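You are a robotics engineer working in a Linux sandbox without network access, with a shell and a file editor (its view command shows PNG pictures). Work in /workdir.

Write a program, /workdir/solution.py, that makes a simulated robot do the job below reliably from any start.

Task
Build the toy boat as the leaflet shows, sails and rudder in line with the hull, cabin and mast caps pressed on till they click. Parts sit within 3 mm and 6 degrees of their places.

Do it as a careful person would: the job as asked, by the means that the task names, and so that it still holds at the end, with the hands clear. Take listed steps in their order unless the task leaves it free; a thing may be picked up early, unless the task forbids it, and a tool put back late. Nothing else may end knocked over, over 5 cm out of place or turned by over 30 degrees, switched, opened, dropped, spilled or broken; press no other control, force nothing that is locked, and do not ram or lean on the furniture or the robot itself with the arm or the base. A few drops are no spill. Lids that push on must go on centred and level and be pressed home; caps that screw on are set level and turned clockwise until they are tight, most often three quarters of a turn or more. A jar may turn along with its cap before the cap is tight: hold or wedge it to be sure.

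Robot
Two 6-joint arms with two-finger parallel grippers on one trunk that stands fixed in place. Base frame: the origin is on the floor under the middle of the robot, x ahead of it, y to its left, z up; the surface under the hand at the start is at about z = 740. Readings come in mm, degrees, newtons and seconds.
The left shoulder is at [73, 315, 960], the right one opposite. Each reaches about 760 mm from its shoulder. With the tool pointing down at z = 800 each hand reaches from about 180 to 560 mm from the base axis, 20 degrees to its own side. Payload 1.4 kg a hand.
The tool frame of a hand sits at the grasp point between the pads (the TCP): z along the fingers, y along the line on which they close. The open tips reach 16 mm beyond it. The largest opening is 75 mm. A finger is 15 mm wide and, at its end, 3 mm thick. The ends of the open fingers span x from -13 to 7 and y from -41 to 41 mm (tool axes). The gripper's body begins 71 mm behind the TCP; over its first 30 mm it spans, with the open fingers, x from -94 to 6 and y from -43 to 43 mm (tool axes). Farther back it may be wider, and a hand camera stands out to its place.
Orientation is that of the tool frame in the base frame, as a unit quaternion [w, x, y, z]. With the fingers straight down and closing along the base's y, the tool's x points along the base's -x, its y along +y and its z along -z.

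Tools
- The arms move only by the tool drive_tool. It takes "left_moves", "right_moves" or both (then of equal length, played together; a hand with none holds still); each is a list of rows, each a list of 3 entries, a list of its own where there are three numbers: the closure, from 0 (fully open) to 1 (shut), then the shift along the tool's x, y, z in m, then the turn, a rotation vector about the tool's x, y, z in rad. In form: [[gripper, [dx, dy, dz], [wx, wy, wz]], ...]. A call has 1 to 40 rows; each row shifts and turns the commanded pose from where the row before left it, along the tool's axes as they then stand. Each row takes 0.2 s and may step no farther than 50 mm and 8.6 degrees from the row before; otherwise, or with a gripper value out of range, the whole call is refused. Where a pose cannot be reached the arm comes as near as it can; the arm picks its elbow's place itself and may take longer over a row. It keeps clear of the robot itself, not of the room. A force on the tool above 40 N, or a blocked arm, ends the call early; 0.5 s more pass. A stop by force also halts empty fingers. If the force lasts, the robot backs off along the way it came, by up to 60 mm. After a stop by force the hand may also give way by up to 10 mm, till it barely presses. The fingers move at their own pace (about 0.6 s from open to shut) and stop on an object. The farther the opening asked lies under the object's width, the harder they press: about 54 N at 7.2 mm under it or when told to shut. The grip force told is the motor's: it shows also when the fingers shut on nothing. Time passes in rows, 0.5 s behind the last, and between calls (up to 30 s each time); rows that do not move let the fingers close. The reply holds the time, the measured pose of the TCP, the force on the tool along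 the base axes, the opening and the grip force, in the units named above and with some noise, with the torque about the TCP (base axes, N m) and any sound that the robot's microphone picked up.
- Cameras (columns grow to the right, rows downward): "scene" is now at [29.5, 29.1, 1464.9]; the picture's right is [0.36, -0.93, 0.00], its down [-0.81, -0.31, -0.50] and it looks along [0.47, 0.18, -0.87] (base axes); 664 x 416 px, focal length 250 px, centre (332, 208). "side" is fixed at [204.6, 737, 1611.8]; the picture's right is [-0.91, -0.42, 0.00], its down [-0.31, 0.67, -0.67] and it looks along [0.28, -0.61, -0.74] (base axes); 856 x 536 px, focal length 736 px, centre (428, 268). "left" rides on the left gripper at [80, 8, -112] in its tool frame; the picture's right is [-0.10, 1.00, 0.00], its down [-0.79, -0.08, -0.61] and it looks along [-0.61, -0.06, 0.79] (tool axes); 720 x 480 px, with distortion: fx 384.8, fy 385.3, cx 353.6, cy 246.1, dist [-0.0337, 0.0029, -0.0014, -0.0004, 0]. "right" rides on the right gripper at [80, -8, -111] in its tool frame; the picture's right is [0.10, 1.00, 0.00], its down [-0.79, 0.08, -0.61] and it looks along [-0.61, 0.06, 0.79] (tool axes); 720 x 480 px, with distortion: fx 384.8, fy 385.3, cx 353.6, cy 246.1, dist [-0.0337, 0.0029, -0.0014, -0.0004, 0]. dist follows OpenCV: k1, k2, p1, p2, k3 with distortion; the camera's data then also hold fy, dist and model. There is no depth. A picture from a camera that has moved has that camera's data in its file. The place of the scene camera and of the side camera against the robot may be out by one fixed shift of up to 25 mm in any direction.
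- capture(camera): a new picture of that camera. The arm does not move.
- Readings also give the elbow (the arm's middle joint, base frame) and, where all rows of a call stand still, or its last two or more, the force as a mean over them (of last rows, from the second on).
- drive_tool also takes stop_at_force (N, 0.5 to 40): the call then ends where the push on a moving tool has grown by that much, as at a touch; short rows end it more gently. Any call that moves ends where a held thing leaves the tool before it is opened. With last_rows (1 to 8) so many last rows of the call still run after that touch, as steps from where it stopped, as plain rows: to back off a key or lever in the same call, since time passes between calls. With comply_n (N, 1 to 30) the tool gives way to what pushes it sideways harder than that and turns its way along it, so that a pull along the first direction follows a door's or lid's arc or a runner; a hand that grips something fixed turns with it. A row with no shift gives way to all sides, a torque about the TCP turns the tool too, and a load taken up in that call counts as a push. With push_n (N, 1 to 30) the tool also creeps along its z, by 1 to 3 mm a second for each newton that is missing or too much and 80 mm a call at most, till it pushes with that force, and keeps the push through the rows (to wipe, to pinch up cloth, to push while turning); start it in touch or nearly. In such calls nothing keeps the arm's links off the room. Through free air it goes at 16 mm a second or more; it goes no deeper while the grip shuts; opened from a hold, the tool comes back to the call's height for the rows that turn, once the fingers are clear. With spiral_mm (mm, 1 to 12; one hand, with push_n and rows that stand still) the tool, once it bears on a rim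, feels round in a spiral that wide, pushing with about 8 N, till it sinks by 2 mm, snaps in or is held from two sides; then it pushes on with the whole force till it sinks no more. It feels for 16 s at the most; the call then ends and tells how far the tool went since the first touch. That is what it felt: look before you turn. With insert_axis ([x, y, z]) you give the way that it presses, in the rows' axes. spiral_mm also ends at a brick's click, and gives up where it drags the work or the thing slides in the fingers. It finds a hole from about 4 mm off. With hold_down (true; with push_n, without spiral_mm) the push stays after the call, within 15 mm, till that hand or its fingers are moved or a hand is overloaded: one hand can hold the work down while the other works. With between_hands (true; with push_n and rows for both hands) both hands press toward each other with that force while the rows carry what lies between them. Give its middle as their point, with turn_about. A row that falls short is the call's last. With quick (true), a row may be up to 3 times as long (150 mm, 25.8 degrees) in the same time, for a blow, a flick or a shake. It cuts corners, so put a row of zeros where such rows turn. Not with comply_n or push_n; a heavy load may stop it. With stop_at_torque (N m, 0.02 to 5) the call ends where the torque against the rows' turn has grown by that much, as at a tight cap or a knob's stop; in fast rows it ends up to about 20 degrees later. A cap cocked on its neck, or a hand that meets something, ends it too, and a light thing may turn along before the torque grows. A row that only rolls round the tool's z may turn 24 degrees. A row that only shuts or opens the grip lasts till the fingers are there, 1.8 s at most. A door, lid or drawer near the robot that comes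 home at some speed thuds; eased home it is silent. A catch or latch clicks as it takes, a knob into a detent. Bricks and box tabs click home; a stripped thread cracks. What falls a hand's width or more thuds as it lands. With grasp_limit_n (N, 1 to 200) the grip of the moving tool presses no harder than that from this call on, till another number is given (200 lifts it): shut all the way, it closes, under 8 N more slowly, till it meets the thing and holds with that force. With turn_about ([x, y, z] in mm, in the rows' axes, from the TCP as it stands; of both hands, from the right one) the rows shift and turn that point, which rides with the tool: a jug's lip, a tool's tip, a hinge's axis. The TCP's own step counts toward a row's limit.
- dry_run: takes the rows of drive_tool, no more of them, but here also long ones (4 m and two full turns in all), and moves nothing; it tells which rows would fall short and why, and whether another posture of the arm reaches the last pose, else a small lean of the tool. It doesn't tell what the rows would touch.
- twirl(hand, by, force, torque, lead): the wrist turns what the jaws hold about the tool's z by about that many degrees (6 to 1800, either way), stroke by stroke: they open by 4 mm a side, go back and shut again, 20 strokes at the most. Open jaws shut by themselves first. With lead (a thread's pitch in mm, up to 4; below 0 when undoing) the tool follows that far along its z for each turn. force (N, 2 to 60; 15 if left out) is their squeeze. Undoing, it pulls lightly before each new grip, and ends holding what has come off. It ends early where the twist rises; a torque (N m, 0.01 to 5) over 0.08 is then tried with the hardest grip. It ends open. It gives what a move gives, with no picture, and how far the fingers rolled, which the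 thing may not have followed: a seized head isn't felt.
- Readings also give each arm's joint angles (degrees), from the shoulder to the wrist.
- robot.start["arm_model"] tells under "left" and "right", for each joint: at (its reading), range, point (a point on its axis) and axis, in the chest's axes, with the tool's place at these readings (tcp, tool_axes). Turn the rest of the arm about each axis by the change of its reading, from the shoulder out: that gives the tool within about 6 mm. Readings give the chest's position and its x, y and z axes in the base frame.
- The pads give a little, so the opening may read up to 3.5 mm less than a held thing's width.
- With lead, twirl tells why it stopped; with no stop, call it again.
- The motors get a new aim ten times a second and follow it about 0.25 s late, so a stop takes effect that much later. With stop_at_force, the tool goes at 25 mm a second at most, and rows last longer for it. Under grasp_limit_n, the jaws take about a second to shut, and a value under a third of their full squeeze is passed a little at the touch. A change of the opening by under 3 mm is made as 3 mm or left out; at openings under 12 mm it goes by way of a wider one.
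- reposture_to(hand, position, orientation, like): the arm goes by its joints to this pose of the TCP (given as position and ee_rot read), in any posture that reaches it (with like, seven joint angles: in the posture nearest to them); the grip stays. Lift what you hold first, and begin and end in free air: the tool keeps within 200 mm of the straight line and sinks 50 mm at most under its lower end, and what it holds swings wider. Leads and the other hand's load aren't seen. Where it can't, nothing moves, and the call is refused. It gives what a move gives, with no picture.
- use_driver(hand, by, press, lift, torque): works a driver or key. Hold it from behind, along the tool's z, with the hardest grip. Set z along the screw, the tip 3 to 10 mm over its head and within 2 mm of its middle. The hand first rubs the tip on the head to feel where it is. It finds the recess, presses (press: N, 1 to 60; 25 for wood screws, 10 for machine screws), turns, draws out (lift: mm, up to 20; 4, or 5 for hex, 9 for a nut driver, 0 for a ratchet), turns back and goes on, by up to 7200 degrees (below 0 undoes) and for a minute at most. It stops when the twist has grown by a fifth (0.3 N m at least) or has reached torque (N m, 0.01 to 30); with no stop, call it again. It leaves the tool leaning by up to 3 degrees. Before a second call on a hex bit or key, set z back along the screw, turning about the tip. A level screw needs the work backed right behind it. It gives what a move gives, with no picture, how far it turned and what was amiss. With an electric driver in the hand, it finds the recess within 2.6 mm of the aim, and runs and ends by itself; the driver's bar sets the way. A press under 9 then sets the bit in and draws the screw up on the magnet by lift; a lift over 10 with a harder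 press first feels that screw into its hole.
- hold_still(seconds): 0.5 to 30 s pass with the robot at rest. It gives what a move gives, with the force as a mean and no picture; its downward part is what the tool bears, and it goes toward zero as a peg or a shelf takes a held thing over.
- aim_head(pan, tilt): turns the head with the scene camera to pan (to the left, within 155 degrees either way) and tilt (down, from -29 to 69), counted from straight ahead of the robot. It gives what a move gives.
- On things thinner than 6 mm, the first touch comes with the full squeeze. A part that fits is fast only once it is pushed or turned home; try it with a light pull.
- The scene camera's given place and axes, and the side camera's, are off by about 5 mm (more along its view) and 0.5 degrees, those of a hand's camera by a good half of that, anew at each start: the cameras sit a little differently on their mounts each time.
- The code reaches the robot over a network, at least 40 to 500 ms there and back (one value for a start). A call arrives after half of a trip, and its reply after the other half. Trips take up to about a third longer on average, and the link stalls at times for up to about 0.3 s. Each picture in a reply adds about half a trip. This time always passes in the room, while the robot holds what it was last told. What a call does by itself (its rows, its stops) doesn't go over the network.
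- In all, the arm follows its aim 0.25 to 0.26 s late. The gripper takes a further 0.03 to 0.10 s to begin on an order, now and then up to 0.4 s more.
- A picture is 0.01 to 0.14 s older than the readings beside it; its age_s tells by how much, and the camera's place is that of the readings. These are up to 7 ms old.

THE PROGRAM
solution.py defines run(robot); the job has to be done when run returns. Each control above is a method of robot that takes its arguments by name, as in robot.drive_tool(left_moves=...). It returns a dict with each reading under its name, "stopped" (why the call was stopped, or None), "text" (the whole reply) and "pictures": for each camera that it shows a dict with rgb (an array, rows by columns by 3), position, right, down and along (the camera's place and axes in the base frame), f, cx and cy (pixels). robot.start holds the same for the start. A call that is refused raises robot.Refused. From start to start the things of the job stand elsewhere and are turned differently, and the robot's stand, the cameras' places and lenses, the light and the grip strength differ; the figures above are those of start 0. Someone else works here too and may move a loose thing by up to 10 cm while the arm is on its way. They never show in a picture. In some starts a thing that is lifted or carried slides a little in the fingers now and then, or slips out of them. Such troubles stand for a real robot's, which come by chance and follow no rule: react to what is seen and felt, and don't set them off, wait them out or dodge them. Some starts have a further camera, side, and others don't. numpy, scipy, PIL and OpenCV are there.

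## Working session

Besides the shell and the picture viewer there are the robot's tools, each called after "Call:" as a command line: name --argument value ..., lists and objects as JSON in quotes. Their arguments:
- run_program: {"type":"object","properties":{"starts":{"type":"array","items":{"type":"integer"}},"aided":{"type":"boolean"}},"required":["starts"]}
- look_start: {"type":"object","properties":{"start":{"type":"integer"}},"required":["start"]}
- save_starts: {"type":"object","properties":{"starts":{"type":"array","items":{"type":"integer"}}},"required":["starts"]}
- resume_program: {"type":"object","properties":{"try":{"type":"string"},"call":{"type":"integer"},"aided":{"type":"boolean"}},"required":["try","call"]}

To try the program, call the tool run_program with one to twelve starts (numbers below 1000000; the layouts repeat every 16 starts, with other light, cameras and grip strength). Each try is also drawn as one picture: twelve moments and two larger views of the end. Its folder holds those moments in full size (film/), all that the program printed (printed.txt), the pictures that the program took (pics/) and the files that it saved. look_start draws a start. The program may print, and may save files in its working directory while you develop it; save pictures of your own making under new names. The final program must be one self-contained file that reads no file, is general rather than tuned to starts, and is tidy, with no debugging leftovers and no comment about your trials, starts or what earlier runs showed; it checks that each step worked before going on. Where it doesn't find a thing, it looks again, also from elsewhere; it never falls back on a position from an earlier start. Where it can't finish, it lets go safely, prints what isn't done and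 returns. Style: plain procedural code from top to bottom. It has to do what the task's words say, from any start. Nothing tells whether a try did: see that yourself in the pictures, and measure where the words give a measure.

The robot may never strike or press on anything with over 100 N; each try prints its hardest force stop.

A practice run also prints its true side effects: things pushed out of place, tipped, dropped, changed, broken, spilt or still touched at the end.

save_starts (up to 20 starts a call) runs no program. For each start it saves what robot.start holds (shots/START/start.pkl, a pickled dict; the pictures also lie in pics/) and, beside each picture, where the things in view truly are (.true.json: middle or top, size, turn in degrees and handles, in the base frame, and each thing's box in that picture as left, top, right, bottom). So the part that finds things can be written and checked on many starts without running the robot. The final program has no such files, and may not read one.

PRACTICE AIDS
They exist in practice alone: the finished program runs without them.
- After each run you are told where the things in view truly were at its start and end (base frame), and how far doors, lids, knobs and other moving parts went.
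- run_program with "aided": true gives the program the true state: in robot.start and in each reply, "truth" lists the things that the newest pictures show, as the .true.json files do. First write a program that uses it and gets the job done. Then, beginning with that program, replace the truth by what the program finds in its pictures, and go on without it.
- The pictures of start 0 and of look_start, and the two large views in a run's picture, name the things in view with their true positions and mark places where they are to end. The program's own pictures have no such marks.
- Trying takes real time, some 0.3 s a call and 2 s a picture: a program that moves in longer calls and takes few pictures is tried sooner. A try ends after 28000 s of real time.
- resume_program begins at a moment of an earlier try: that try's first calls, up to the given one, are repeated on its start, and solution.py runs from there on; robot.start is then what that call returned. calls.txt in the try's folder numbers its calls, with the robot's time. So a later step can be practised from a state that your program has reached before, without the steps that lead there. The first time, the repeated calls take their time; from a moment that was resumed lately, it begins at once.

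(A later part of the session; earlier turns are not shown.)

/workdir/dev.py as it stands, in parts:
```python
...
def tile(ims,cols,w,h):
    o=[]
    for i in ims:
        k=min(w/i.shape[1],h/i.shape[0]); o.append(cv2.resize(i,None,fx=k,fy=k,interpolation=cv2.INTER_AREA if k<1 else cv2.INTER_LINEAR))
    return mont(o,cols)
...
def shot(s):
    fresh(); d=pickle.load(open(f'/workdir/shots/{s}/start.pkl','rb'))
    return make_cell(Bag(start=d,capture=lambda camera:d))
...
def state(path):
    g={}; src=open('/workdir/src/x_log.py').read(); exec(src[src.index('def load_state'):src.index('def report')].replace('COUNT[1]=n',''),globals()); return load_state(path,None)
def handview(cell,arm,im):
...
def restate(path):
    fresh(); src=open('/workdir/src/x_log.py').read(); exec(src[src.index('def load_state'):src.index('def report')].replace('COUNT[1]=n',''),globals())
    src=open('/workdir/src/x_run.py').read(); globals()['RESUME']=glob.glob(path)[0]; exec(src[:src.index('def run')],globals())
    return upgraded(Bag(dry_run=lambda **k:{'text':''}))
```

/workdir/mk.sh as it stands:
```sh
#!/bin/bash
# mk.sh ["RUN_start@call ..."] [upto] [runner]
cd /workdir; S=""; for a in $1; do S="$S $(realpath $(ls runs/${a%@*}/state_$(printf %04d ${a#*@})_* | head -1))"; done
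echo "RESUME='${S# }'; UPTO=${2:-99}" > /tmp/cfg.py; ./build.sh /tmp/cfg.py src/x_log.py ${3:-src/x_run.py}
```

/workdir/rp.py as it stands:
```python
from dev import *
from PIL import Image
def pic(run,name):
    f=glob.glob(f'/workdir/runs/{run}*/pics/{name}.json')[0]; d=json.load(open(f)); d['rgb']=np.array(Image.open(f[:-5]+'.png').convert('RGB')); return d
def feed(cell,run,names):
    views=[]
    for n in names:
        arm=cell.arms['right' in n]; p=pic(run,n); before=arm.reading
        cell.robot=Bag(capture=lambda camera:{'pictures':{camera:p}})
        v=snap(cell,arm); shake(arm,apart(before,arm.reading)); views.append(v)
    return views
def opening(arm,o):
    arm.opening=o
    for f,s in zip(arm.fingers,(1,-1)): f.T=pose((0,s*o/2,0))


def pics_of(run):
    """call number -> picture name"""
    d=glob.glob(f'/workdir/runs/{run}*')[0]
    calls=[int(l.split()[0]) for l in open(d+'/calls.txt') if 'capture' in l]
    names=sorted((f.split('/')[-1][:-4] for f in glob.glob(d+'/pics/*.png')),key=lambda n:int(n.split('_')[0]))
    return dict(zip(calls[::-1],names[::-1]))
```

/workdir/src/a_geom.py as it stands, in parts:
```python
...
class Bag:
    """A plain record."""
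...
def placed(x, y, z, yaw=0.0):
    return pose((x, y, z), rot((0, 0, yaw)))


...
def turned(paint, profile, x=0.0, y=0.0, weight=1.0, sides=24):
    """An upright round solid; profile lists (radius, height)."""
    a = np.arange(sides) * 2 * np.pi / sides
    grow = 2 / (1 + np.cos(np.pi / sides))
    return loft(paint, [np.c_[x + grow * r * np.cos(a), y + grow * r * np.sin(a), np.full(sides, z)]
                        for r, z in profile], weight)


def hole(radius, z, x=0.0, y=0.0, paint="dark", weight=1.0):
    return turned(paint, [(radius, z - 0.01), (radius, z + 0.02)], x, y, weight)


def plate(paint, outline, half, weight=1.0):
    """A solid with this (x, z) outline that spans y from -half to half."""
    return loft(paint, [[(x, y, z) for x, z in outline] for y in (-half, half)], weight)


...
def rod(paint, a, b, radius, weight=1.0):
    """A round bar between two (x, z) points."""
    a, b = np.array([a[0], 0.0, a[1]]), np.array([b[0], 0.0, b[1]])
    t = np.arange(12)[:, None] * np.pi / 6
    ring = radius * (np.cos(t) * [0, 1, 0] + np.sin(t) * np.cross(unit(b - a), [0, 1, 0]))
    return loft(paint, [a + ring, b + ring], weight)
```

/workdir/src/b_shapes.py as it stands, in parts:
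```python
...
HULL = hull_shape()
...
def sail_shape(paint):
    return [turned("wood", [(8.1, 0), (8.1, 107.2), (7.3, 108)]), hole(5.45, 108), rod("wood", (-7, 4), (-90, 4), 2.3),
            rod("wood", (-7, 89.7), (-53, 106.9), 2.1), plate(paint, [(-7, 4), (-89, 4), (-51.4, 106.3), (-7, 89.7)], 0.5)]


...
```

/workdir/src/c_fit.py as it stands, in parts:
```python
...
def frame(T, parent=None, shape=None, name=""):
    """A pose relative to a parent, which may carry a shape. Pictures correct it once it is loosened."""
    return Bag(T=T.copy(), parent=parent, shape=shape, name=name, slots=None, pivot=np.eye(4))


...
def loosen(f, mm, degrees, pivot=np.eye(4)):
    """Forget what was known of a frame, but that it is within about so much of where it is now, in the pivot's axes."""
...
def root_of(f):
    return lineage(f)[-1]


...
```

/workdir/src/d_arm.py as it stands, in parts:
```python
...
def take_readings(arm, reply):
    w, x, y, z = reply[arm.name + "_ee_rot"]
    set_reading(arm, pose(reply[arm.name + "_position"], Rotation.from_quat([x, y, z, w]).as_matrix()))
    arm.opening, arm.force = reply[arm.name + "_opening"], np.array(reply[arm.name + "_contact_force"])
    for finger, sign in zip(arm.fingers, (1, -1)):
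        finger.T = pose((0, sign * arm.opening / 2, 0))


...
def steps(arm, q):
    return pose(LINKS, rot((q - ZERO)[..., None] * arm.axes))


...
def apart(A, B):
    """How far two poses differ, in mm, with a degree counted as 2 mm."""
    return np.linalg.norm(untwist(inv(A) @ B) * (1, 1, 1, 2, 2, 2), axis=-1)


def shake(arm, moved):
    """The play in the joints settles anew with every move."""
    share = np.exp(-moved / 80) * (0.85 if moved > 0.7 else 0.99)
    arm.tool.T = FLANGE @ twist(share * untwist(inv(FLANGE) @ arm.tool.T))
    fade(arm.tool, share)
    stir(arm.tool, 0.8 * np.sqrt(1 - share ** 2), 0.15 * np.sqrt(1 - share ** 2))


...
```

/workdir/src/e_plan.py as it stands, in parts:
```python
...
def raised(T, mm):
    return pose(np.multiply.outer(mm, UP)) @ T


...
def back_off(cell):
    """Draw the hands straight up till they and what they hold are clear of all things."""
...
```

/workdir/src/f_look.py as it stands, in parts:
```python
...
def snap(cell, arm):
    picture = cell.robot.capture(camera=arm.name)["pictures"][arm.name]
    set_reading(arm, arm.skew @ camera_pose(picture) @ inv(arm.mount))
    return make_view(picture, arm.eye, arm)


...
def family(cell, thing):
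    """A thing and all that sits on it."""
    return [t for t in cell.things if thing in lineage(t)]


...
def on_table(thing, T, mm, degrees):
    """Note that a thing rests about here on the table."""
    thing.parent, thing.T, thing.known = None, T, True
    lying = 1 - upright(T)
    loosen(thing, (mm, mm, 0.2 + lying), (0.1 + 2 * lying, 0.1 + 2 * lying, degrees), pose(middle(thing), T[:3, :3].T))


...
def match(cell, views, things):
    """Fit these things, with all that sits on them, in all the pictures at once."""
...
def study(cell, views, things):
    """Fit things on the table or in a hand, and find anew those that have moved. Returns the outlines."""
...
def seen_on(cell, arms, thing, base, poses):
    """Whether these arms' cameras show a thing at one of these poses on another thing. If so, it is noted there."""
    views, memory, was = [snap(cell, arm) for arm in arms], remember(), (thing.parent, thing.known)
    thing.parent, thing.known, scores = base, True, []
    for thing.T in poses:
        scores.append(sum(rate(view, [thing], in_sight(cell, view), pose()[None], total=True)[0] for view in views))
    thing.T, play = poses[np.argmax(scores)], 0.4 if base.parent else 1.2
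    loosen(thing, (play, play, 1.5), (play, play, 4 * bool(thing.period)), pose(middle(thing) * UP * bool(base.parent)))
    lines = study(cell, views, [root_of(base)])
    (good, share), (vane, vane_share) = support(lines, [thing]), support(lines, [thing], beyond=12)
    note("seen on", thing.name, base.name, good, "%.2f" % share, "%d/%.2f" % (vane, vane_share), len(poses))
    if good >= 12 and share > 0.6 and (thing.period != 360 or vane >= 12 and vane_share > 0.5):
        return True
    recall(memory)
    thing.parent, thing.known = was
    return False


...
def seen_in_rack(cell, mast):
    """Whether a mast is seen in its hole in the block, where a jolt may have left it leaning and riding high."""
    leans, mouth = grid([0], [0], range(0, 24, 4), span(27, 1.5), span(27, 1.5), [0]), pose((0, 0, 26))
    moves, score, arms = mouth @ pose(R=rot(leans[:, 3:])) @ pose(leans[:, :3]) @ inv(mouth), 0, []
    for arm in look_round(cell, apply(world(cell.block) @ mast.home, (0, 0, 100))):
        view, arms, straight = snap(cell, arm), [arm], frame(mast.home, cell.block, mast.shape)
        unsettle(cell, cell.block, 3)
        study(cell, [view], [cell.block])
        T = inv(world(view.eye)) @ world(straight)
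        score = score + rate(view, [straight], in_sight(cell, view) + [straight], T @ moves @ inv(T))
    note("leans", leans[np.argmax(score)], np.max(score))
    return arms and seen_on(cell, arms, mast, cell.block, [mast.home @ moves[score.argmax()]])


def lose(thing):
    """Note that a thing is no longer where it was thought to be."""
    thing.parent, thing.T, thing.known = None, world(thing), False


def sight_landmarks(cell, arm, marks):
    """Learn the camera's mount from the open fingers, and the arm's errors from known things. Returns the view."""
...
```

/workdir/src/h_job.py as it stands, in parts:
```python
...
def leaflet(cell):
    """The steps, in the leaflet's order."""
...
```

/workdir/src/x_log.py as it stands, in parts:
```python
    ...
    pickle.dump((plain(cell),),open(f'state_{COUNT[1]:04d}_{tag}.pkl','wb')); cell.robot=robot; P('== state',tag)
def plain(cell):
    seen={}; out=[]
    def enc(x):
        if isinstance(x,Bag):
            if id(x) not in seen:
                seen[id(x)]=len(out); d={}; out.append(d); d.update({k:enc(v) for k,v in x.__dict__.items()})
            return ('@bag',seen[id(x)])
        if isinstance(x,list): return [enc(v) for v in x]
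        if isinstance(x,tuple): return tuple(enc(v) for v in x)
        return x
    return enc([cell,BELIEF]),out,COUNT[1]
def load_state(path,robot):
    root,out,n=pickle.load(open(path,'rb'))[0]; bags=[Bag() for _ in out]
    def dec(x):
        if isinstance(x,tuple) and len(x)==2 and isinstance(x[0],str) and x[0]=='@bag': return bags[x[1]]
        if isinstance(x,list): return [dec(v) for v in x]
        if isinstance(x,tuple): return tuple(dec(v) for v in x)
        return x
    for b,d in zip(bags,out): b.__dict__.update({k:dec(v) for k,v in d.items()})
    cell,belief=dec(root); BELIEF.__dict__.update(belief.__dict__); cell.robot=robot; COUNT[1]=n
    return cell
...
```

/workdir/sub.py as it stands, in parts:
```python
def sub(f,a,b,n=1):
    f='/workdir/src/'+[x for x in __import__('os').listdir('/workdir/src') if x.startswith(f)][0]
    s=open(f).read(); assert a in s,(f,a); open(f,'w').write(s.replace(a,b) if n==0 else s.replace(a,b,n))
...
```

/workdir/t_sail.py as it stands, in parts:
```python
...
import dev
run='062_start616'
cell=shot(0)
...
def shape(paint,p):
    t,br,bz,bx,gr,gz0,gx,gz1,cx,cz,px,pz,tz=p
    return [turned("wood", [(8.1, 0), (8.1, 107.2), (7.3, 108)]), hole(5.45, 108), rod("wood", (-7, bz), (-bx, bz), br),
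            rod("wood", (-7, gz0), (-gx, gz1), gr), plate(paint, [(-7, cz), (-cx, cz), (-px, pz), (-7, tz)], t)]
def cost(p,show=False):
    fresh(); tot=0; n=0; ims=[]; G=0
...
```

View /workdir/view/a.png

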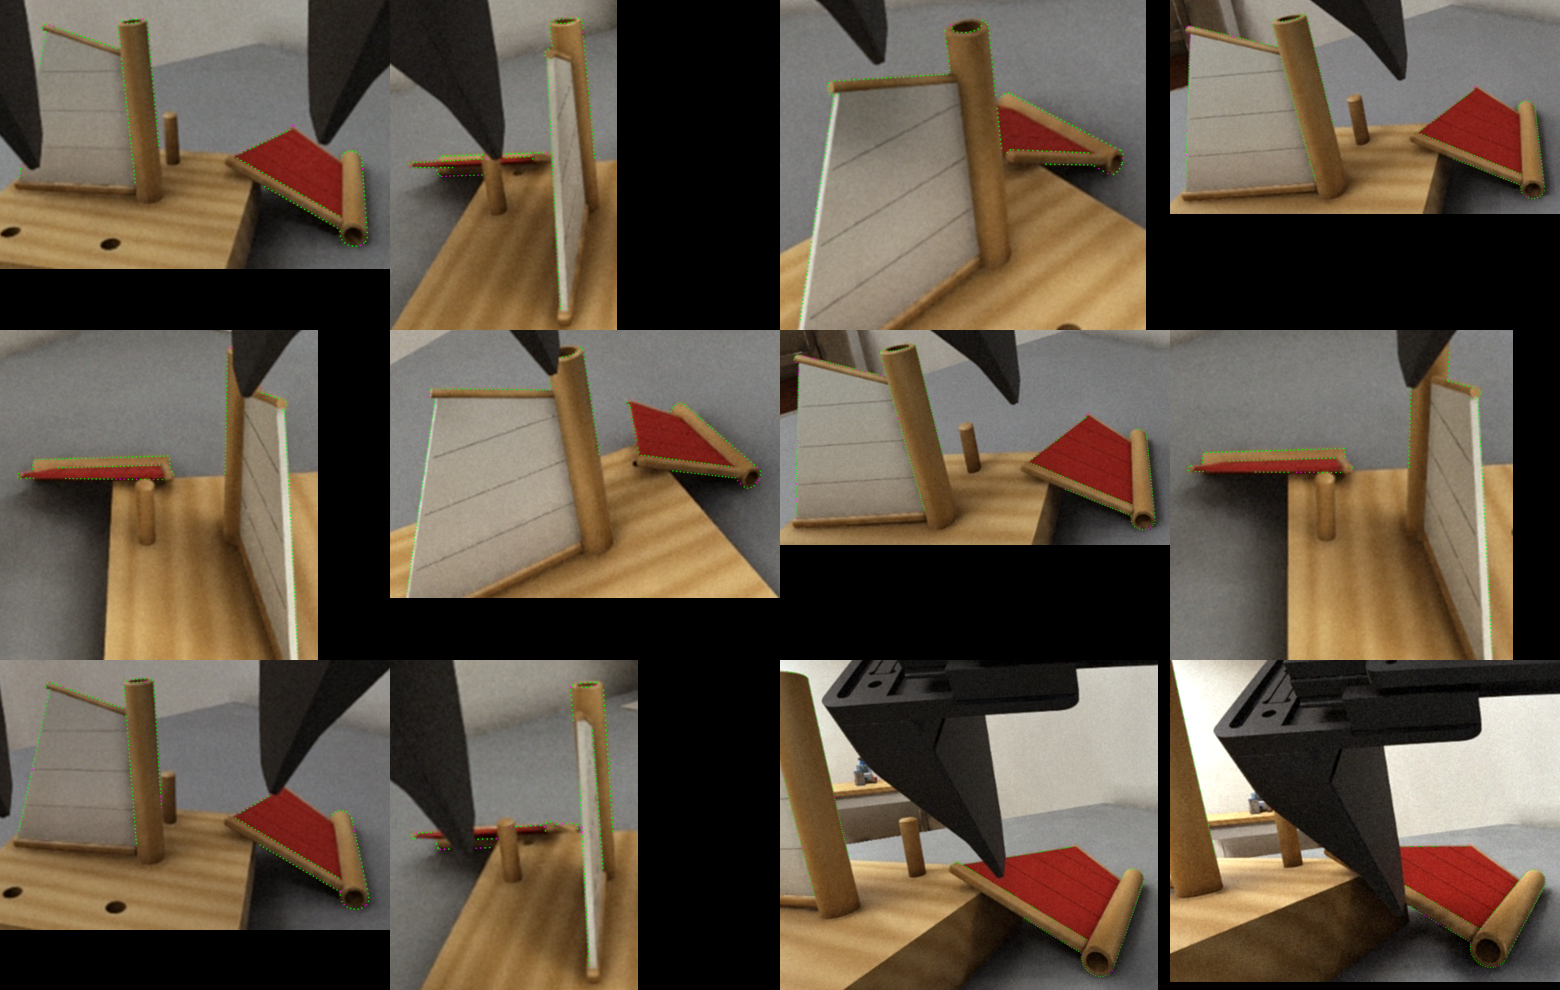

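```bash
cd /workdir; cat src/e_*.py; cat sub.py
```

```text
# ---------------------------------------------------------------- moving clear of things

PARKED = np.array([-62, 0, 98, 72, 90, 0.0])
ROOMY, ARM_MARGIN = 14.0, 28.0


def skin(shape, spacing):
    """Points on the surface of a shape, about so far apart."""
    points = []
    for s in shape:
        p = grid(*(np.linspace(a, b, 2 + int((b - a) / spacing)) for a, b in zip(s.v.min(0), s.v.max(0))))
        p = p[np.abs((p @ s.normal.T - s.reach).max(1)) < 0.6 * spacing]
        for _ in range(3):
            d = p @ s.normal.T - s.reach
            p = p - s.normal[d.argmax(1)] * d.max(1)[:, None]
        points += [s.v[::1 + len(s.v) // 12], p]
    points = np.vstack(points)
    return points[np.unique(np.round(points / (0.7 * spacing)), axis=0, return_index=True)[1]]


FINGER_SKIN = np.vstack([skin(finger_shape(1, False)[:2], 5), skin(finger_shape(1, False)[2:], 13)])
LIMB_SKINS = [(6, skin(PALM, 20), 6), (6, skin(CAMERA, 14), 5), (3, skin(WRIST, 40), 14), (2, skin(FOREARM, 50), 18)]


def gaps(points, padding, bodies):
    """For each set of points, how far it stays from each of the bodies and, last, from the table."""
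    flat, pad = np.ascontiguousarray(points.reshape(-1, 3).T), np.broadcast_to(padding, points.shape[1])
    table = np.full((len(points), len(bodies) + 1), 99.0)
    table[:, -1] = (points[..., 2] - pad).min(1) - TABLE
    for column, body in zip(table.T, bodies):
        T, margin = world(body), ARM_MARGIN * (body.name in ("finger", "palm", "limb"))
        corners, near = apply(T, np.vstack([s.v for s in body.shape])).T, 55 + margin
        close = np.flatnonzero(((flat > corners.min(1)[:, None] - near) & (flat < corners.max(1)[:, None] + near)).all(0))
        p, gap = T[:3, :3].T @ (flat[:, close] - T[:3, 3:]), np.full(len(close), 99.0 + margin)
        for s in body.shape if len(close) else ():
            rough = np.maximum(s.v.min(0)[:, None] - p, p - s.v.max(0)[:, None]).max(0)
            k = np.flatnonzero(rough < np.minimum(gap, near))
            gap[k] = np.minimum(gap[k], np.maximum(rough[k], (s.normal @ p[:, k] - s.reach[:, None]).max(0)))
        np.minimum.at(column, close // len(pad), gap - margin - pad[close % len(pad)])
    return table


def arm_gaps(arm, q, opening, bodies, load=None):
    """How far an arm, with the points of a load in its hand, stays from the bodies at each of these postures."""
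    poses = chain(arm, q)
    finger = FINGER_SKIN + (0, opening / 2, 0)
    pieces = LIMB_SKINS + [(6, np.vstack([finger, finger * (1, -1, 1)]), 0)] + [(6, load, 0)] * (load is not None)
    return gaps(np.concatenate([apply(poses[:, link], points) for link, points, _ in pieces], 1),
                np.concatenate([np.full(len(points), pad) for _, points, pad in pieces]), bodies)


def load_of(arm):
    return apply(arm.held.T, skin(arm.held.shape, 10)) if arm.held else None


def other(cell, arm):
    return cell.arms[arm is cell.arms[0]]


def obstacles(cell, arm=None):
    """The room and the things in it; for an arm, also the other arm, but not what it holds."""
    bodies = [cell.room] + [t for t in cell.things if t.known and not (arm and arm.tool in lineage(t))]
    return bodies + (other(cell, arm).hand + other(cell, arm).limbs if arm else [])


def ghost(arm, tool):
    """The bodies of an arm as they would stand with the tool at this pose."""
    poses = chain(arm, joints_for(arm, tool))
    shapes = (6, PALM + CAMERA + arm.fingers[0].shape + arm.fingers[1].shape), (3, WRIST), (2, FOREARM), (1, UPPER_ARM)
    return [frame(poses[link], None, shape, "limb") for link, shape in shapes]


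def raised(T, mm):
    return pose(np.multiply.outer(mm, UP)) @ T


def stations(arm, way, pace=1.0):
    """Postures along a way through the given ones, one for each row, starting and ending gently."""
    q = np.vstack([np.linspace(a, b, 8, endpoint=False) for a, b in zip(way[:-1], way[1:])] + [way[-1]])
    tools = chain(arm, q)[:, -1]
    moves = untwist(inv(tools[:-1]) @ tools[1:])
    lengths = np.max([np.linalg.norm(moves[:, :3], axis=1) / 32, np.linalg.norm(moves[:, 3:], axis=1) / 6,
                      np.abs(np.diff(q, axis=0)).max(1) / 7], 0) + 1e-4
    marks, count = np.r_[0, np.cumsum(lengths)], 3 + int(lengths.sum() / pace)
    speed = np.minimum(np.minimum(np.arange(count), np.arange(count)[::-1]) + 1, 3)
    at = np.r_[0, np.cumsum(speed)] / speed.sum() * marks[-1]
    return np.stack([np.interp(at, marks, column) for column in q.T], 1)


def meets_body(cell, arm, q):
    """Whether the robot would stop an arm short of these postures, to keep it off its own body."""
    rows = rows_through(arm, chain(arm, q[np.linspace(0, len(q) - 1, 41).astype(int)], False)[:, -1])
    return "would meet" in cell.robot.dry_run(**{arm.name + "_moves": rows})["text"]


def find_way(cell, arm, goal):
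    """The shortest of a number of ways from the arm's posture to another that keeps clear of all things."""
    load, opening = load_of(arm), max(arm.opening, WIDE * (1 - arm.closure))
    bodies, ends = obstacles(cell, arm), np.array([arm.q, goal])
    end_gaps, tools = arm_gaps(arm, ends, opening, bodies, load), chain(arm, ends)[:, -1]
    heights = tools[:, 2, 3]
    ways = [ends]
    for level in heights.max() + np.array([0, 35, 80, 130, 190]):
        for back in (0, 12):
            vias = np.clip(joints_for(arm, raised(tools, level - heights)) + np.array([0, -back, back, 0, 0, 0]), LOW, HIGH)
            ways += [np.vstack([arm.q, vias[k], goal]) for k in ([0], [1], [0, 1])]
    chance = np.random.default_rng(0)
    for _ in range(60):
        vias = np.clip(ends + chance.normal((0, -15, 0, 5, 0, 0), (15, 12, 18, 20, 15, 20), (2, 6)), LOW, HIGH)
        ways.append(np.vstack([arm.q, vias, goal]))
    ways.sort(key=lambda way: len(stations(arm, way)))
    for ease, way in ((mm * np.eye(len(bodies) + 1)[0], way) for mm in (0, 5) for way in ways):
        q = stations(arm, way, 0.4)
        travelled = np.linalg.norm(chain(arm, q)[:, None, -1, :3, 3] - tools[:, :3, 3], axis=-1)
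        needed = np.minimum((end_gaps - 1.5 + 0.15 * travelled[..., None]).min(1), ROOMY) - ease
        if leeway(q).min() > min(leeway(ends).min(), 0) - 2 and (arm_gaps(arm, q, opening, bodies, load) >= needed).all():
            if not meets_body(cell, arm, q):
                return way
    return None


def follow(cell, arm, q, **options):
    """Drive an arm through postures."""
    reply = drive(cell, {arm: rows_through(arm, chain(arm, q, False)[:, -1])}, **options)
    if arm.held and arm.opening < arm.way.width - arm.way.give:
        thing, arm.held = arm.held, None
        lose(thing)
        raise Trouble(f"the {thing.name} slipped from the fingers")
    return reply


def travel(cell, arm, goal):
    """Take an arm to a posture, round whatever is in the way. If it is hemmed in, the other arm makes room first."""
    for _ in range(3):
        distance = np.abs(goal - arm.q).max()
        if distance < 2.5:
            return
        mover, way = arm, find_way(cell, arm, goal)
        if way is None and distance > 8 and not other(cell, arm).held:
            mover = other(cell, arm)
            way = find_way(cell, mover, PARKED)
        if way is None:
            break
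        follow(cell, mover, stations(mover, way))
        note("travel", mover, goal, way)
    if np.abs(goal - arm.q).max() > 8:
        raise Trouble(f"the {arm.name} arm has no free way")


def slide(cell, arm, goal, pace=20.0, **options):
    """Move the tool straight toward a pose. Returns the robot's reply."""
    now = world(arm.tool)
    move = untwist(inv(now) @ goal)
    count = 1 + int(max(np.linalg.norm(move[:3]) / pace, np.linalg.norm(move[3:]) / 4))
    return follow(cell, arm, joints_for(arm, now @ twist(np.linspace(0, move, count + 1))), **options)


def reach(cell, arm, goal, within=2.5, tries=3):
    """Move the tool straight to a pose and make up for what it falls short."""
    for _ in range(tries):
        if apart(world(arm.tool), goal) > within:
            slide(cell, arm, goal)


def back_off(cell):
    """Draw the hands straight up till they and what they hold are clear of all things."""
    for arm in cell.arms:
        tools = raised(world(arm.tool), np.arange(0, 160, 10))
        q = joints_for(arm, tools)
        gap = arm_gaps(arm, q, arm.opening, obstacles(cell, arm), load_of(arm)).min(1)
        enough = np.r_[(gap[:-1] > ROOMY) | (leeway(q[1:]) < -3), True].argmax()
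        if enough:
            slide(cell, arm, tools[enough], pace=8)


def set_opening(cell, arm, opening, **options):
    arm.closure = float(np.clip(1 - opening / WIDE, 0, 1))
    return drive(cell, {arm: still(arm, 1)}, **options)


def vantages(cell, arm, spot, distances=(260, 320, 390), lowest=0.0, heading=None, across=None, pitch=35, avoid=()):
    """Postures, the best first, from which an arm's camera sees a spot: on a heading, or across another."""
    options = grid(range(-180, 180, 15), range(-10, 66, 15), distances, (0, -0.4, 0.4))
    T = aimed(np.zeros(3), options[:, 0], options[:, 1])
    rays = (T[:, :3, :3] @ unit(options[:, 3:] * (0, 1, 0) + (-0.4, 0, 0.917))[..., None])[..., 0]
    T[:, :3, 3] = spot - apply(T, arm.mount[None, :3, 3])[:, 0] - options[:, 2:3] * rays
    q, sight = joints_for(arm, T), np.degrees(np.arctan2(rays[:, 1], rays[:, 0]))
    cost = ((options[:, 1] - pitch) / 35) ** 2 + options[:, 2] / 200 + 2 / np.maximum(leeway(q), 1) + 3 * np.abs(options[:, 3])
    if heading is not None:
        cost += (wrap(sight - heading) / 40) ** 2
    if across is not None:
        cost += 4 * np.cos(np.radians(sight - across)) ** 2
    order = [i for i in np.argsort(cost) if leeway(q[i]) > 0 and T[i, 2, 3] > lowest][:400]
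    bodies = obstacles(cell, arm)
    for margin, i in ((margin, i) for margin in (26, 12) for i in order):
        if arm_gaps(arm, q[i:i + 1], WIDE, bodies + list(avoid)).min() > margin:
            eye = frame(T[i] @ arm.mount)
            p = apply(inv(eye.T), spot + grid([-7, 7], [-7, 7], [-4, 12]))
            if (cast(Bag(eye=eye), bodies, p[:, :2] / p[:, 2:])[0] > p[:, 2] - 35).mean() > 0.8:
                yield q[i]


def go_look(cell, arm, spot, **wishes):
    """Take an arm to where its camera sees a spot. Returns whether there is such a place."""
    arm.closure *= bool(arm.held)
    for q, _ in zip(vantages(cell, arm, spot, **wishes), range(4)):
        if find_way(cell, arm, q) is not None:
            travel(cell, arm, q)
            return True
    return False
def sub(f,a,b,n=1):
    f='/workdir/src/'+[x for x in __import__('os').listdir('/workdir/src') if x.startswith(f)][0]
    s=open(f).read(); assert a in s,(f,a); open(f,'w').write(s.replace(a,b) if n==0 else s.replace(a,b,n))
def between(f,a,b,new):
    f='/workdir/src/'+[x for x in __import__('os').listdir('/workdir/src') if x.startswith(f)][0]
    s=open(f).read(); i=s.index(a); j=s.index(b,i+1) if b else len(s); open(f,'w').write(s[:i]+new+s[j:])
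```

```bash
cd /workdir && python - <<'E'
from sub import *
sub('b_','''    return [turned("wood", [(8.1, 0), (8.1, 107.2), (7.3, 108)]), hole(5.45, 108), rod("wood", (-7, 4), (-90, 4), 2.3),
            rod("wood", (-7, 89.7), (-53, 106.9), 2.1), plate(paint, [(-7, 4), (-89, 4), (-51.4, 106.3), (-7, 89.7)], 0.5)]''',
'''    return [turned("wood", [(8.1, 0), (8.1, 107.2), (7.3, 108)]), hole(5.45, 108),
            rod("wood", (-7, 4.6), (-89.4, 4.6), 3.4), rod("wood", (-7, 89.1), (-53.9, 106.3), 2.1),
            plate(paint, [(-7, 4), (-89, 4), (-51.4, 106.3), (-7, 90.3)], 1.6)]''')
E
python t_616.py | grep -v "seek\|attitude\|look"; cat src/d_*.py
```

```text
308 True
454 True
460 True
478 True
482 True
332 True
344 True
314 True
338 True
(320, 324, 328) True [641.28 333.41 765.34] 90.17949625422968 6.709000587463379
(344, 348, 352) True [639.74 332.91 765.65] 90.14438754396312 6.368959188461304
(368, 372, 376) True [639.7  333.17 766.44] 90.15518122061849 5.965581893920898
(1440, 1444, 1448) True [640.28 333.14 765.89] 90.19758816033864 5.722775936126709
# ---------------------------------------------------------------- the arms

LOW, HIGH = np.array([-145, -38, 30, -82, 12, -114.0]), np.array([160, 110, 168, 82, 168, 114.0])
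LINKS = np.array([(0, 0, 0), (20, 0, 0), (0, 0, 264), (245, 0, 60), (0, 0, -74), (0, 0, 0)], float)
ZERO = np.array([0, 0, 90, 90, 90, 0.0])
DOWN = np.diag([-1.0, 1.0, -1.0])
FLANGE = pose(DOWN @ (44, 0, 166.3), DOWN)
STIFFNESS = np.array([8, 8, 6, 0.24, 0.24, 0.24])  # N m for each degree
WIDE = 75.0


def make_arm(robot, name, side):
    """An arm as a chain of frames, with one for each error that lies between its readings and the truth."""
    arm = Bag(name=name, side=side, closure=0.0, held=None, joints=[], slacks=[], balance=130.0,
              axes=np.array([(0, 0, -side), (0, 1, 0), (0, 1, 0), (0, 1, 0), (side, 0, 0), (0, 0, side)], float),
              stand=pose(np.round(robot.start["chest position"], -1) + (60, side * 300, 0)))
    arm.base = link = loosen(frame(arm.stand), 8, 0.7)
    for axis, spread in zip(arm.axes, (1, 1.5, 1.5, 3, 3, 3)):
        arm.joints.append(frame(pose(), link))
        link = loosen(frame(pose(), arm.joints[-1]), 0, np.abs(axis) * spread)
        arm.slacks.append(link)
    arm.tool = loosen(frame(FLANGE, link), 0.8, 0.15)
    arm.fingers = [frame(pose(), arm.tool, finger_shape(sign, sign == side), "finger") for sign in (1, -1)]
    arm.hand = arm.fingers + [frame(pose(), arm.tool, PALM, "palm")]
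    arm.limbs = [frame(pose(), parent, shape, "limb") for parent, shape in
                 ((arm.tool, CAMERA), (arm.slacks[3], WRIST), (arm.slacks[2], FOREARM), (arm.slacks[1], UPPER_ARM))]
    take_readings(arm, robot.start)
    camera = camera_pose(robot.start["pictures"][name])
    arm.mount = pose((80, side * 7.9, -111.5), (inv(arm.reading) @ camera)[:3, :3])
    arm.skew = pose((arm.reading @ arm.mount - camera)[:3, 3])
    arm.eye = loosen(frame(arm.mount, arm.tool), 2.5, 0.2)
    return arm


def camera_pose(picture):
    axes = np.stack([picture["right"], picture["down"], picture["along"]], 1)
    return pose(picture["position"], Rotation.from_matrix(axes).as_matrix())


def take_readings(arm, reply):
    w, x, y, z = reply[arm.name + "_ee_rot"]
    set_reading(arm, pose(reply[arm.name + "_position"], Rotation.from_quat([x, y, z, w]).as_matrix()))
    arm.opening, arm.force = reply[arm.name + "_opening"], np.array(reply[arm.name + "_contact_force"])
    for finger, sign in zip(arm.fingers, (1, -1)):
        finger.T = pose((0, sign * arm.opening / 2, 0))


def set_reading(arm, T):
    arm.reading, arm.q = T, solve(arm, inv(arm.stand) @ T)
    for joint, step in zip(arm.joints, steps(arm, arm.q)):
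        joint.T = step


def steps(arm, q):
    return pose(LINKS, rot((q - ZERO)[..., None] * arm.axes))


def chain(arm, q, true=True):
    """The poses of the six joints and of the tool at these joint readings: truly, or as they would be read."""
    T, poses, step = arm.base.T if true else arm.stand, [], steps(arm, q)
    for i, slack in enumerate(arm.slacks):
        T = T @ step[..., i, :, :] @ (slack.T if true else pose())
        poses.append(T)
    return np.stack(poses + [T @ (arm.tool.T if true else FLANGE)], -3)


def solve(arm, T):
    """Joint angles for tool poses against the arm's stand; beyond its reach the elbow comes out straight."""
    mirror = np.diag([1.0, -arm.side, 1.0, 1.0])
    T = mirror @ T @ inv(FLANGE) @ mirror
    first = np.arctan2(T[..., 1, 3], T[..., 0, 3])
    R = rot(np.degrees(first)[..., None] * -UP) @ T[..., :3, :3]
    lean = np.arctan2(R[..., 0, 2], R[..., 2, 2])
    x, z = np.hypot(T[..., 0, 3], T[..., 1, 3]) + 74 * np.sin(lean) - 20, T[..., 2, 3] + 74 * np.cos(lean)
    upper, fore = 264, np.hypot(245, 60)
    bend = np.arccos(np.clip((x * x + z * z - upper ** 2 - fore ** 2) / (2 * upper * fore), -1, 1))
    second = np.arctan2(x, z) - np.arctan2(fore * np.sin(bend), upper + fore * np.cos(bend))
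    third = bend + np.arctan2(60, 245)
    return np.degrees(np.stack([first, second, third, lean + np.pi - second - third,
                                np.arccos(np.clip(-R[..., 1, 2], -1, 1)), -np.arctan2(R[..., 1, 0], R[..., 1, 1])], -1))


def joints_for(arm, T):
    """The joint readings at which the tool truly has these poses."""
    slack = np.array([rotvec(f.T) @ axis for f, axis in zip(arm.slacks, arm.axes)])
    return solve(arm, inv(arm.base.T) @ T @ inv(arm.tool.T) @ FLANGE) - slack


def leeway(q):
    """By how many degrees the tightest joint stays inside its range, or the wrist off the first joint's axis."""
    upper, fore, hand = np.moveaxis(np.radians(np.cumsum(q[..., 1:4], -1)), -1, 0)
    radius = 20 + 264 * np.sin(upper) + 245 * np.sin(fore) - 60 * np.cos(fore) + 74 * np.sin(hand)
    return np.minimum(np.minimum(q - LOW, HIGH - q).min(-1), (radius - 70) / 4)


def softness(arm, point):
    """By how many degrees each joint gives way for each newton with which the hand presses down on a point."""
    poses = chain(arm, arm.q)[:6]
    axes = (poses[:, :3, :3] @ arm.axes[..., None])[..., 0]
    return np.cross(point - poses[:, :3, 3], axes)[:, 2] / 1000 / STIFFNESS


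def aimed(p, heading, pitch=0.0):
    """A tool pose: the fingers point down, leaning by pitch toward the heading, and close across it."""
    R = rot(np.multiply.outer(heading, UP)) @ rot(np.multiply.outer(pitch, (0, -1.0, 0))) @ DOWN
    return pose(p, R)


def rows_through(arm, poses):
    """Rows that take the tool from the first of these poses through the others."""
    moves = untwist(inv(poses[:-1]) @ poses[1:])
    return [[arm.closure, (d[:3] / 1000).tolist(), np.radians(d[3:]).tolist()] for d in moves]


def still(arm, count):
    return [[arm.closure, [0, 0, 0], [0, 0, 0]]] * count


def apart(A, B):
    """How far two poses differ, in mm, with a degree counted as 2 mm."""
    return np.linalg.norm(untwist(inv(A) @ B) * (1, 1, 1, 2, 2, 2), axis=-1)


def shake(arm, moved):
    """The play in the joints settles anew with every move."""
    share = np.exp(-moved / 80) * (0.85 if moved > 0.7 else 0.99)
    arm.tool.T = FLANGE @ twist(share * untwist(inv(FLANGE) @ arm.tool.T))
    fade(arm.tool, share)
    stir(arm.tool, 0.8 * np.sqrt(1 - share ** 2), 0.15 * np.sqrt(1 - share ** 2))


def listen(cell, reply):
    """Note that the snap-on part that is nearest to a hand has clicked home or popped off."""
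    for sound in re.findall(r"\b(snap|click|pop)\b", reply["text"]):
        tools = np.array([world(arm.tool)[:3, 3] for arm in cell.arms])
        part = min([cell.cabin] + cell.caps, key=lambda p: np.linalg.norm(tools - world(p)[:3, 3], axis=1).min())
        part.fast = sound != "pop"


def drive(cell, moves, **options):
    """Play rows on one or both arms and take in the readings."""
    count = max(len(rows) for rows in moves.values())
    for first in range(0, count, 40):
        reply = cell.robot.drive_tool(**{arm.name + "_moves": (rows + still(arm, count - len(rows)))[first:first + 40]
                                         for arm, rows in moves.items()}, **options)
        for arm in cell.arms:
            before = arm.reading
            take_readings(arm, reply)
            shake(arm, apart(before, arm.reading))
        listen(cell, reply)
        if reply["stopped"]:
            break
    return reply
```

```bash
cd /workdir && cat > t_state616.py <<'E'
from rp import *
import dev
run='062_start616'
cell=shot(0); cell.steps=leaflet(cell)
on_table(cell.block,placed(506.5,359.5,740,-50),1,1); on_table(cell.hull,placed(304,33,740,-106),1,1)
cell.berth=frame(cell.hull.T,None,HULL); cell.moved=2.0
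red,white=cell.sails; white.known=True; lose(red); red.T=raised(red.T,55)
for s in cell.steps[:6]:
    s.part.parent,s.part.T,s.part.known,s.part.fast=cell.hull,s.seat.T.copy(),True,True
    loosen(s.part,.5,1.5)
for c,p in zip(cell.caps,((435,64),(543,-323))): on_table(c,placed(*p,740),2,0)
m=pics_of(run)
def at(name):
    arm=cell.arms['right' in name]; p=pic(run,name); before=arm.reading
    cell.robot=Bag(capture=lambda camera:{'pictures':{camera:p}})
    snap(cell,arm); shake(arm,apart(before,arm.reading)); opening(arm,75); return arm
for c in (308,454,460,478,482,332,344,314,338,466,472,496,308):
    arm=at(m[c]); v=sight_landmarks(cell,arm,family(cell,cell.block)+family(cell,cell.hull)); print(c,v is not None)
cell.stage=8; cell.robot=None
src=open('/workdir/src/x_log.py').read(); COUNT=[0,307]
exec(src[src.index('def plain'):src.index('def load_state')])
pickle.dump((plain(cell),),open('/workdir/runs/062_start616/state_0307_hand.pkl','wb'))
E
python t_state616.py && python - <<'E'
s=open('/workdir/src/x_run.py').read()
if 'take_readings(a,robot.start)' not in s:
    s=s.replace("        back_off(cell)\n        if cell.stage>2","        for a in cell.arms: take_readings(a,robot.start)\n        back_off(cell)\n        if cell.stage>2")
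open('/workdir/src/x_run.py','w').write(s)
E
./mk.sh "062_start616@307" 1
```

```text
308 True
454 True
460 True
478 True
482 True
332 True
344 True
314 True
338 True
466 True
472 True
496 True
308 True
```

Call:
resume_program --try "062_start616" --call 307 --aided true

```text
start 616: the program ran to its end; ended at 572 s after 164 calls; force stops 0; side effects: none; picture: runs/063_start616/film.png
truly, at the start (base frame, mm): boat hull middle [609.0, 38.0, 773.0], turned 100.0 degrees; ballast weight middle [488.0, 8.0, 756.0], turned -76.0 degrees; life ring middle [465.0, 207.0, 747.0], turned -139.0 degrees; rudder middle [594.0, 337.0, 769.0], turned 130.0 degrees; mast middle [441.0, 364.0, 827.0], turned -50.0 degrees; white sail middle [494.0, 379.0, 831.0], turned -50.0 degrees; mast middle [480.0, 318.0, 827.0], turned -50.0 degrees; red sail middle [533.0, 411.0, 831.0], turned -50.0 degrees; boat cabin middle [401.0, -224.0, 751.0], turned 29.0 degrees; mast cap middle [543.0, -323.0, 750.0], turned 79.0 degrees; mast cap middle [435.0, 64.0, 750.0], turned 177.0 degrees; rigging block middle [507.0, 360.0, 777.0], turned -50.0 degrees
truly, at the end (base frame, mm): boat hull middle [304.0, 33.0, 773.0], turned -106.0 degrees; ballast weight middle [298.0, 13.0, 779.0], turned -49.0 degrees; life ring middle [327.0, 111.0, 788.0], turned 131.0 degrees; rudder middle [344.0, 172.0, 771.0], turned -107.0 degrees; mast middle [315.0, 66.0, 855.0], turned -106.0 degrees; white sail middle [493.0, 377.0, 831.0], turned -48.0 degrees; mast middle [283.0, -40.0, 855.0], turned -137.0 degrees; red sail middle [639.0, 333.0, 768.0], turned -51.0 degrees; boat cabin middle [298.0, 13.0, 791.0], turned 74.0 degrees; mast cap middle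 [543.0, -323.0, 750.0], turned 79.0 degrees; mast cap middle [435.0, 64.0, 750.0], turned 177.0 degrees; rigging block middle [506.0, 359.0, 777.0], turned -50.0 degrees
state /workdir/runs/062_start616/state_0307_hand.pkl 625.6
TROUBLE 315 the rigging block is not where it was
TROUBLE 334 the red sail is not where it was
TROUBLE 342 the rigging block is not where it was
TROUBLE 361 the red sail is not where it was
TROUBLE 369 the rigging block is not where it was
TROUBLE 388 the red sail is not where it was
TROUBLE 396 the rigging block is not where it was
TROUBLE 415 the red sail is not where it was
TROUBLE 423 the rigging block is not where it was
TROUBLE 442 the red sail is not where it was
TROUBLE 450 the rigging block is not where it was
TROUBLE 469 the rigging block is not where it was
FAILED sail the rigging block is not where it was
```

```bash
cd /workdir && grep -v "seek \|attitude" runs/063_start616/log.txt | cut -c1-200 | head -60
```

```text
[308 280]   truth mast [283. -40. 855.] -137.0 0
[308 280]   truth mast cap [435.  64. 750.] 177.0 0
[311 283] look v001 rigging_block 22/1.00 red_sail 13/0.10 white_sail 69/0.68
[311 283] seen on red sail rigging block 13.0 0.10 13/0.15 90
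[315 286] look v002 rigging_block 21/0.46 red_sail 12/0.14 white_sail 117/0.99
[315 286] look v003 rigging_block 23/0.45 red_sail 11/0.12 white_sail 111/0.97
[315 287] TROUBLE the rigging block is not where it was
[315 287] == state trouble
[323 297] look v004 
[327 298] look v005 
[331 301] look v006 hull 129/0.95 cabin 43/0.90 life_ring 35/0.95 mast 16/0.94 mast 86/0.99 rudder 55/0.82
[331 303] look v007 rigging_block 195/0.93 red_sail 0/0.00 white_sail 84/0.80 || rigging_block 202/0.93 red_sail 0/0.00 white_sail 83/0.86 || rigging_block 186/1.00 red_sail 3/0.04 white_sail 48/0.69
[331 303] plan red sail left 2.3 [  6.8 -27.4  27.4] -91.0 [ 0.  0. 94.]
[334 308] look v008 rigging_block 38/1.00 red_sail 2/0.02 white_sail 109/0.87
[334 308] TROUBLE the red sail is not where it was
[334 308] == state trouble
[338 311] look v009 rigging_block 27/0.96 red_sail 15/0.12 white_sail 69/0.68
[338 311] seen on red sail rigging block 15.0 0.12 15/0.18 90
[342 314] look v010 rigging_block 4/0.15 red_sail 3/0.02 white_sail 136/0.99
[342 314] look v011 rigging_block 3/0.10 red_sail 4/0.03 white_sail 138/0.99
[342 315] TROUBLE the rigging block is not where it was
[342 315] == state trouble
[350 325] look v012 
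[354 327] look v013 
[358 330] look v014 hull 110/0.94 cabin 13/0.76 life_ring 39/0.97 mast 17/0.94 rudder 70/0.90
[358 332] look v015 rigging_block 190/0.92 red_sail 0/0.00 white_sail 76/0.75 || rigging_block 166/0.93 red_sail 0/0.00 white_sail 104/0.96 || rigging_block 218/0.95 red_sail 1/0.02 white_sail 133/0.9
[358 332] plan red sail left 17.0 [ 28.9  -3.5 163.7] 164.0 [ 0.  0. 94.]
[361 335] look v016 rigging_block 131/0.97 red_sail 3/0.02 white_sail 98/1.00
[361 335] TROUBLE the red sail is not where it was
[361 335] == state trouble
[365 339] look v017 rigging_block 31/1.00 red_sail 10/0.08 white_sail 69/0.68
[365 339] seen on red sail rigging block 10.0 0.08 10/0.12 90
[369 341] look v018 rigging_block 20/0.44 red_sail 11/0.10 white_sail 130/0.96
[369 341] look v019 rigging_block 24/0.49 red_sail 11/0.10 white_sail 128/0.97
[369 343] TROUBLE the rigging block is not where it was
[369 343] == state trouble
[377 352] look v020 
[381 354] look v021 
[385 358] look v022 hull 126/0.95 cabin 38/0.91 life_ring 36/0.95 mast 8/1.00 mast 81/1.00 rudder 53/0.77
[385 360] look v023 rigging_block 189/0.90 red_sail 0/0.00 white_sail 64/0.64 || rigging_block 185/0.92 red_sail 0/0.00 white_sail 94/0.96 || rigging_block 185/0.96 red_sail 1/0.01 white_sail 111/0.97
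[385 360] plan red sail left 13.7 [ 26.4  -6.6 150. ] 179.0 [ 0.  0. 94.]
[388 363] look v024 rigging_block 75/0.68 red_sail 0/0.00 white_sail 33/1.00
[388 363] TROUBLE the red sail is not where it was
[388 363] == state trouble
[392 366] look v025 rigging_block 32/1.00 red_sail 14/0.11 white_sail 69/0.68
[392 366] seen on red sail rigging block 14.0 0.11 14/0.16 90
[396 369] look v026 rigging_block 20/0.44 red_sail 10/0.11 white_sail 117/0.99
[396 369] look v027 rigging_block 20/0.43 red_sail 11/0.13 white_sail 114/0.99
[396 371] TROUBLE the rigging block is not where it was
[396 371] == state trouble
[404 380] look v028 
[408 382] look v029 
[412 385] look v030 hull 109/0.94 cabin 14/0.93 life_ring 39/0.93 mast 12/1.00 rudder 66/0.87
[412 387] look v031 rigging_block 191/0.91 red_sail 0/0.00 white_sail 88/0.82 || rigging_block 202/0.93 red_sail 0/0.00 white_sail 82/0.88 || rigging_block 210/1.00 red_sail 2/0.03 white_sail 74/0.73
[412 387] plan red sail left 5.4 [  6.8 -27.4  27.4] -91.0 [ 0.  0. 94.]
[415 392] look v032 rigging_block 41/1.00 red_sail 1/0.01 white_sail 116/0.85
[415 392] TROUBLE the red sail is not where it was
[415 392] == state trouble
[419 394] look v033 rigging_block 27/1.00 red_sail 10/0.08 white_sail 68/0.66
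[419 394] seen on red sail rigging block 10.0 0.08 10/0.12 90
```

```bash
cd /workdir && python -c "
from dev import *
ims=[cv2.imread(f'runs/063_start616/v{n}_0.jpg') for n in ('001','002','010','018')]
cv2.imwrite('view/a.png',tile(ims,2,780,520))"
```

```text
(no output)
```

View /workdir/view/a.png

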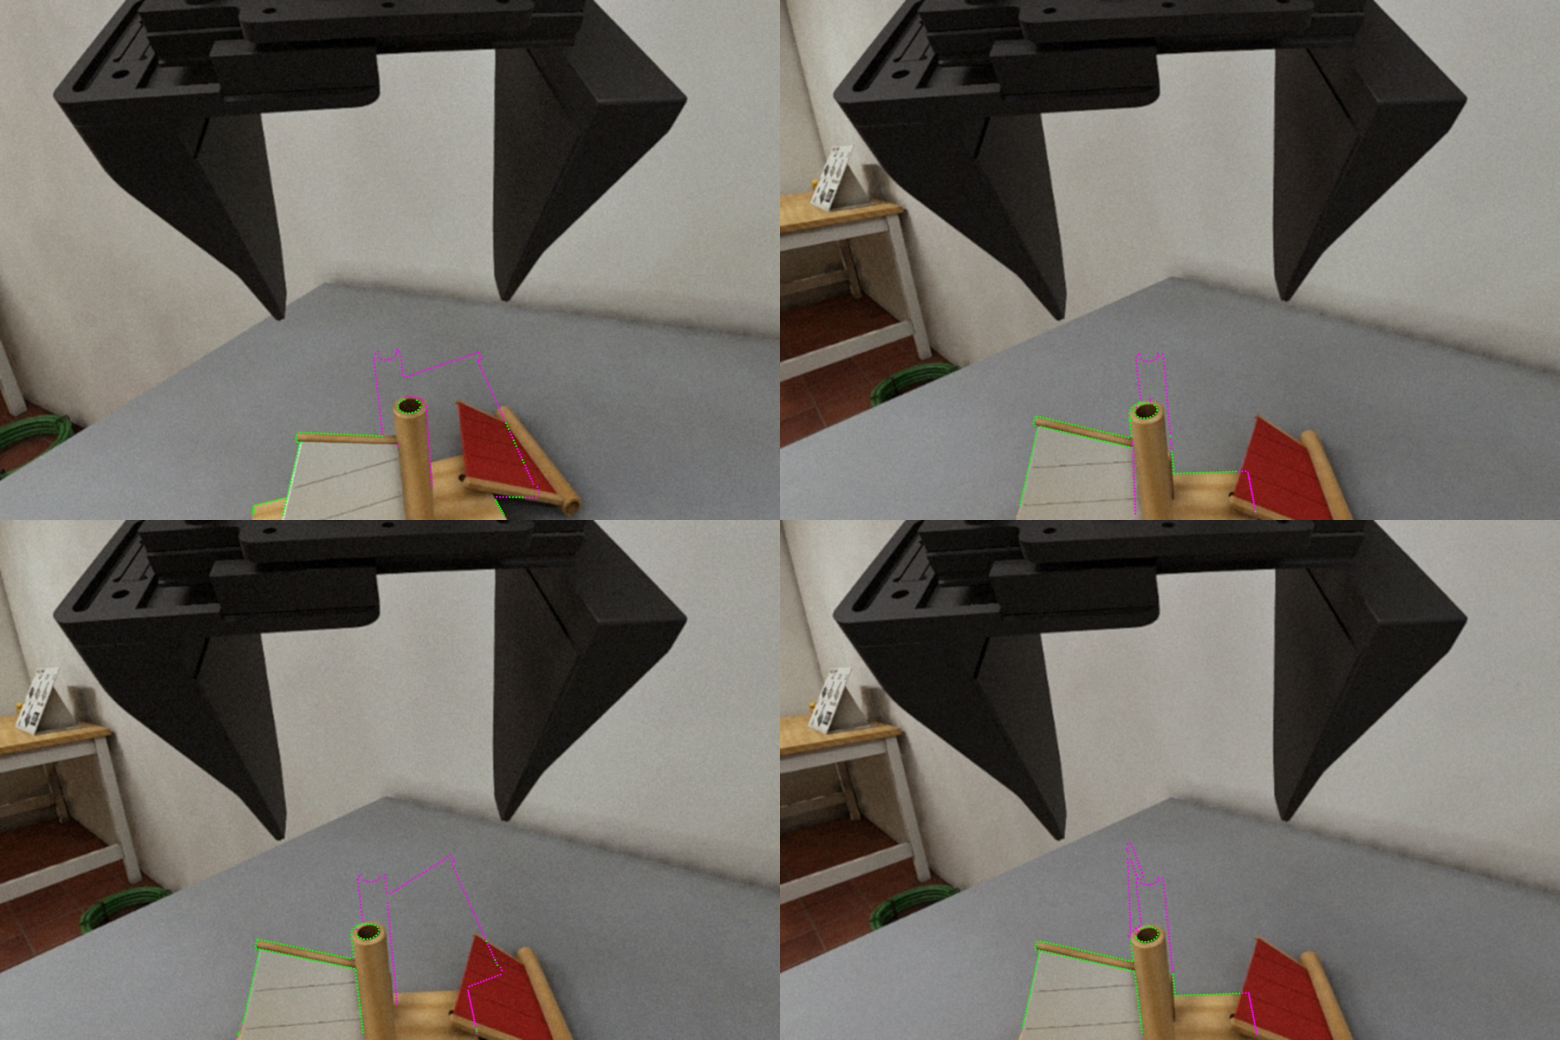

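```bash
cd /workdir && python - <<'E'
from sub import *
sub('f_','''    lines = study(cell, views, [root_of(base)])
    (good, share)''','''    lines = (study if was[1] else match)(cell, views, [root_of(base)])  # a lost part may hide what it fell on
    (good, share)''')
sub('f_','''        study(cell, [view], [cell.block])
        T = inv''','''        match(cell, [view], [cell.block])
        T = inv''')
E
./mk.sh "062_start616@307" 1
```

```text
(no output)
```

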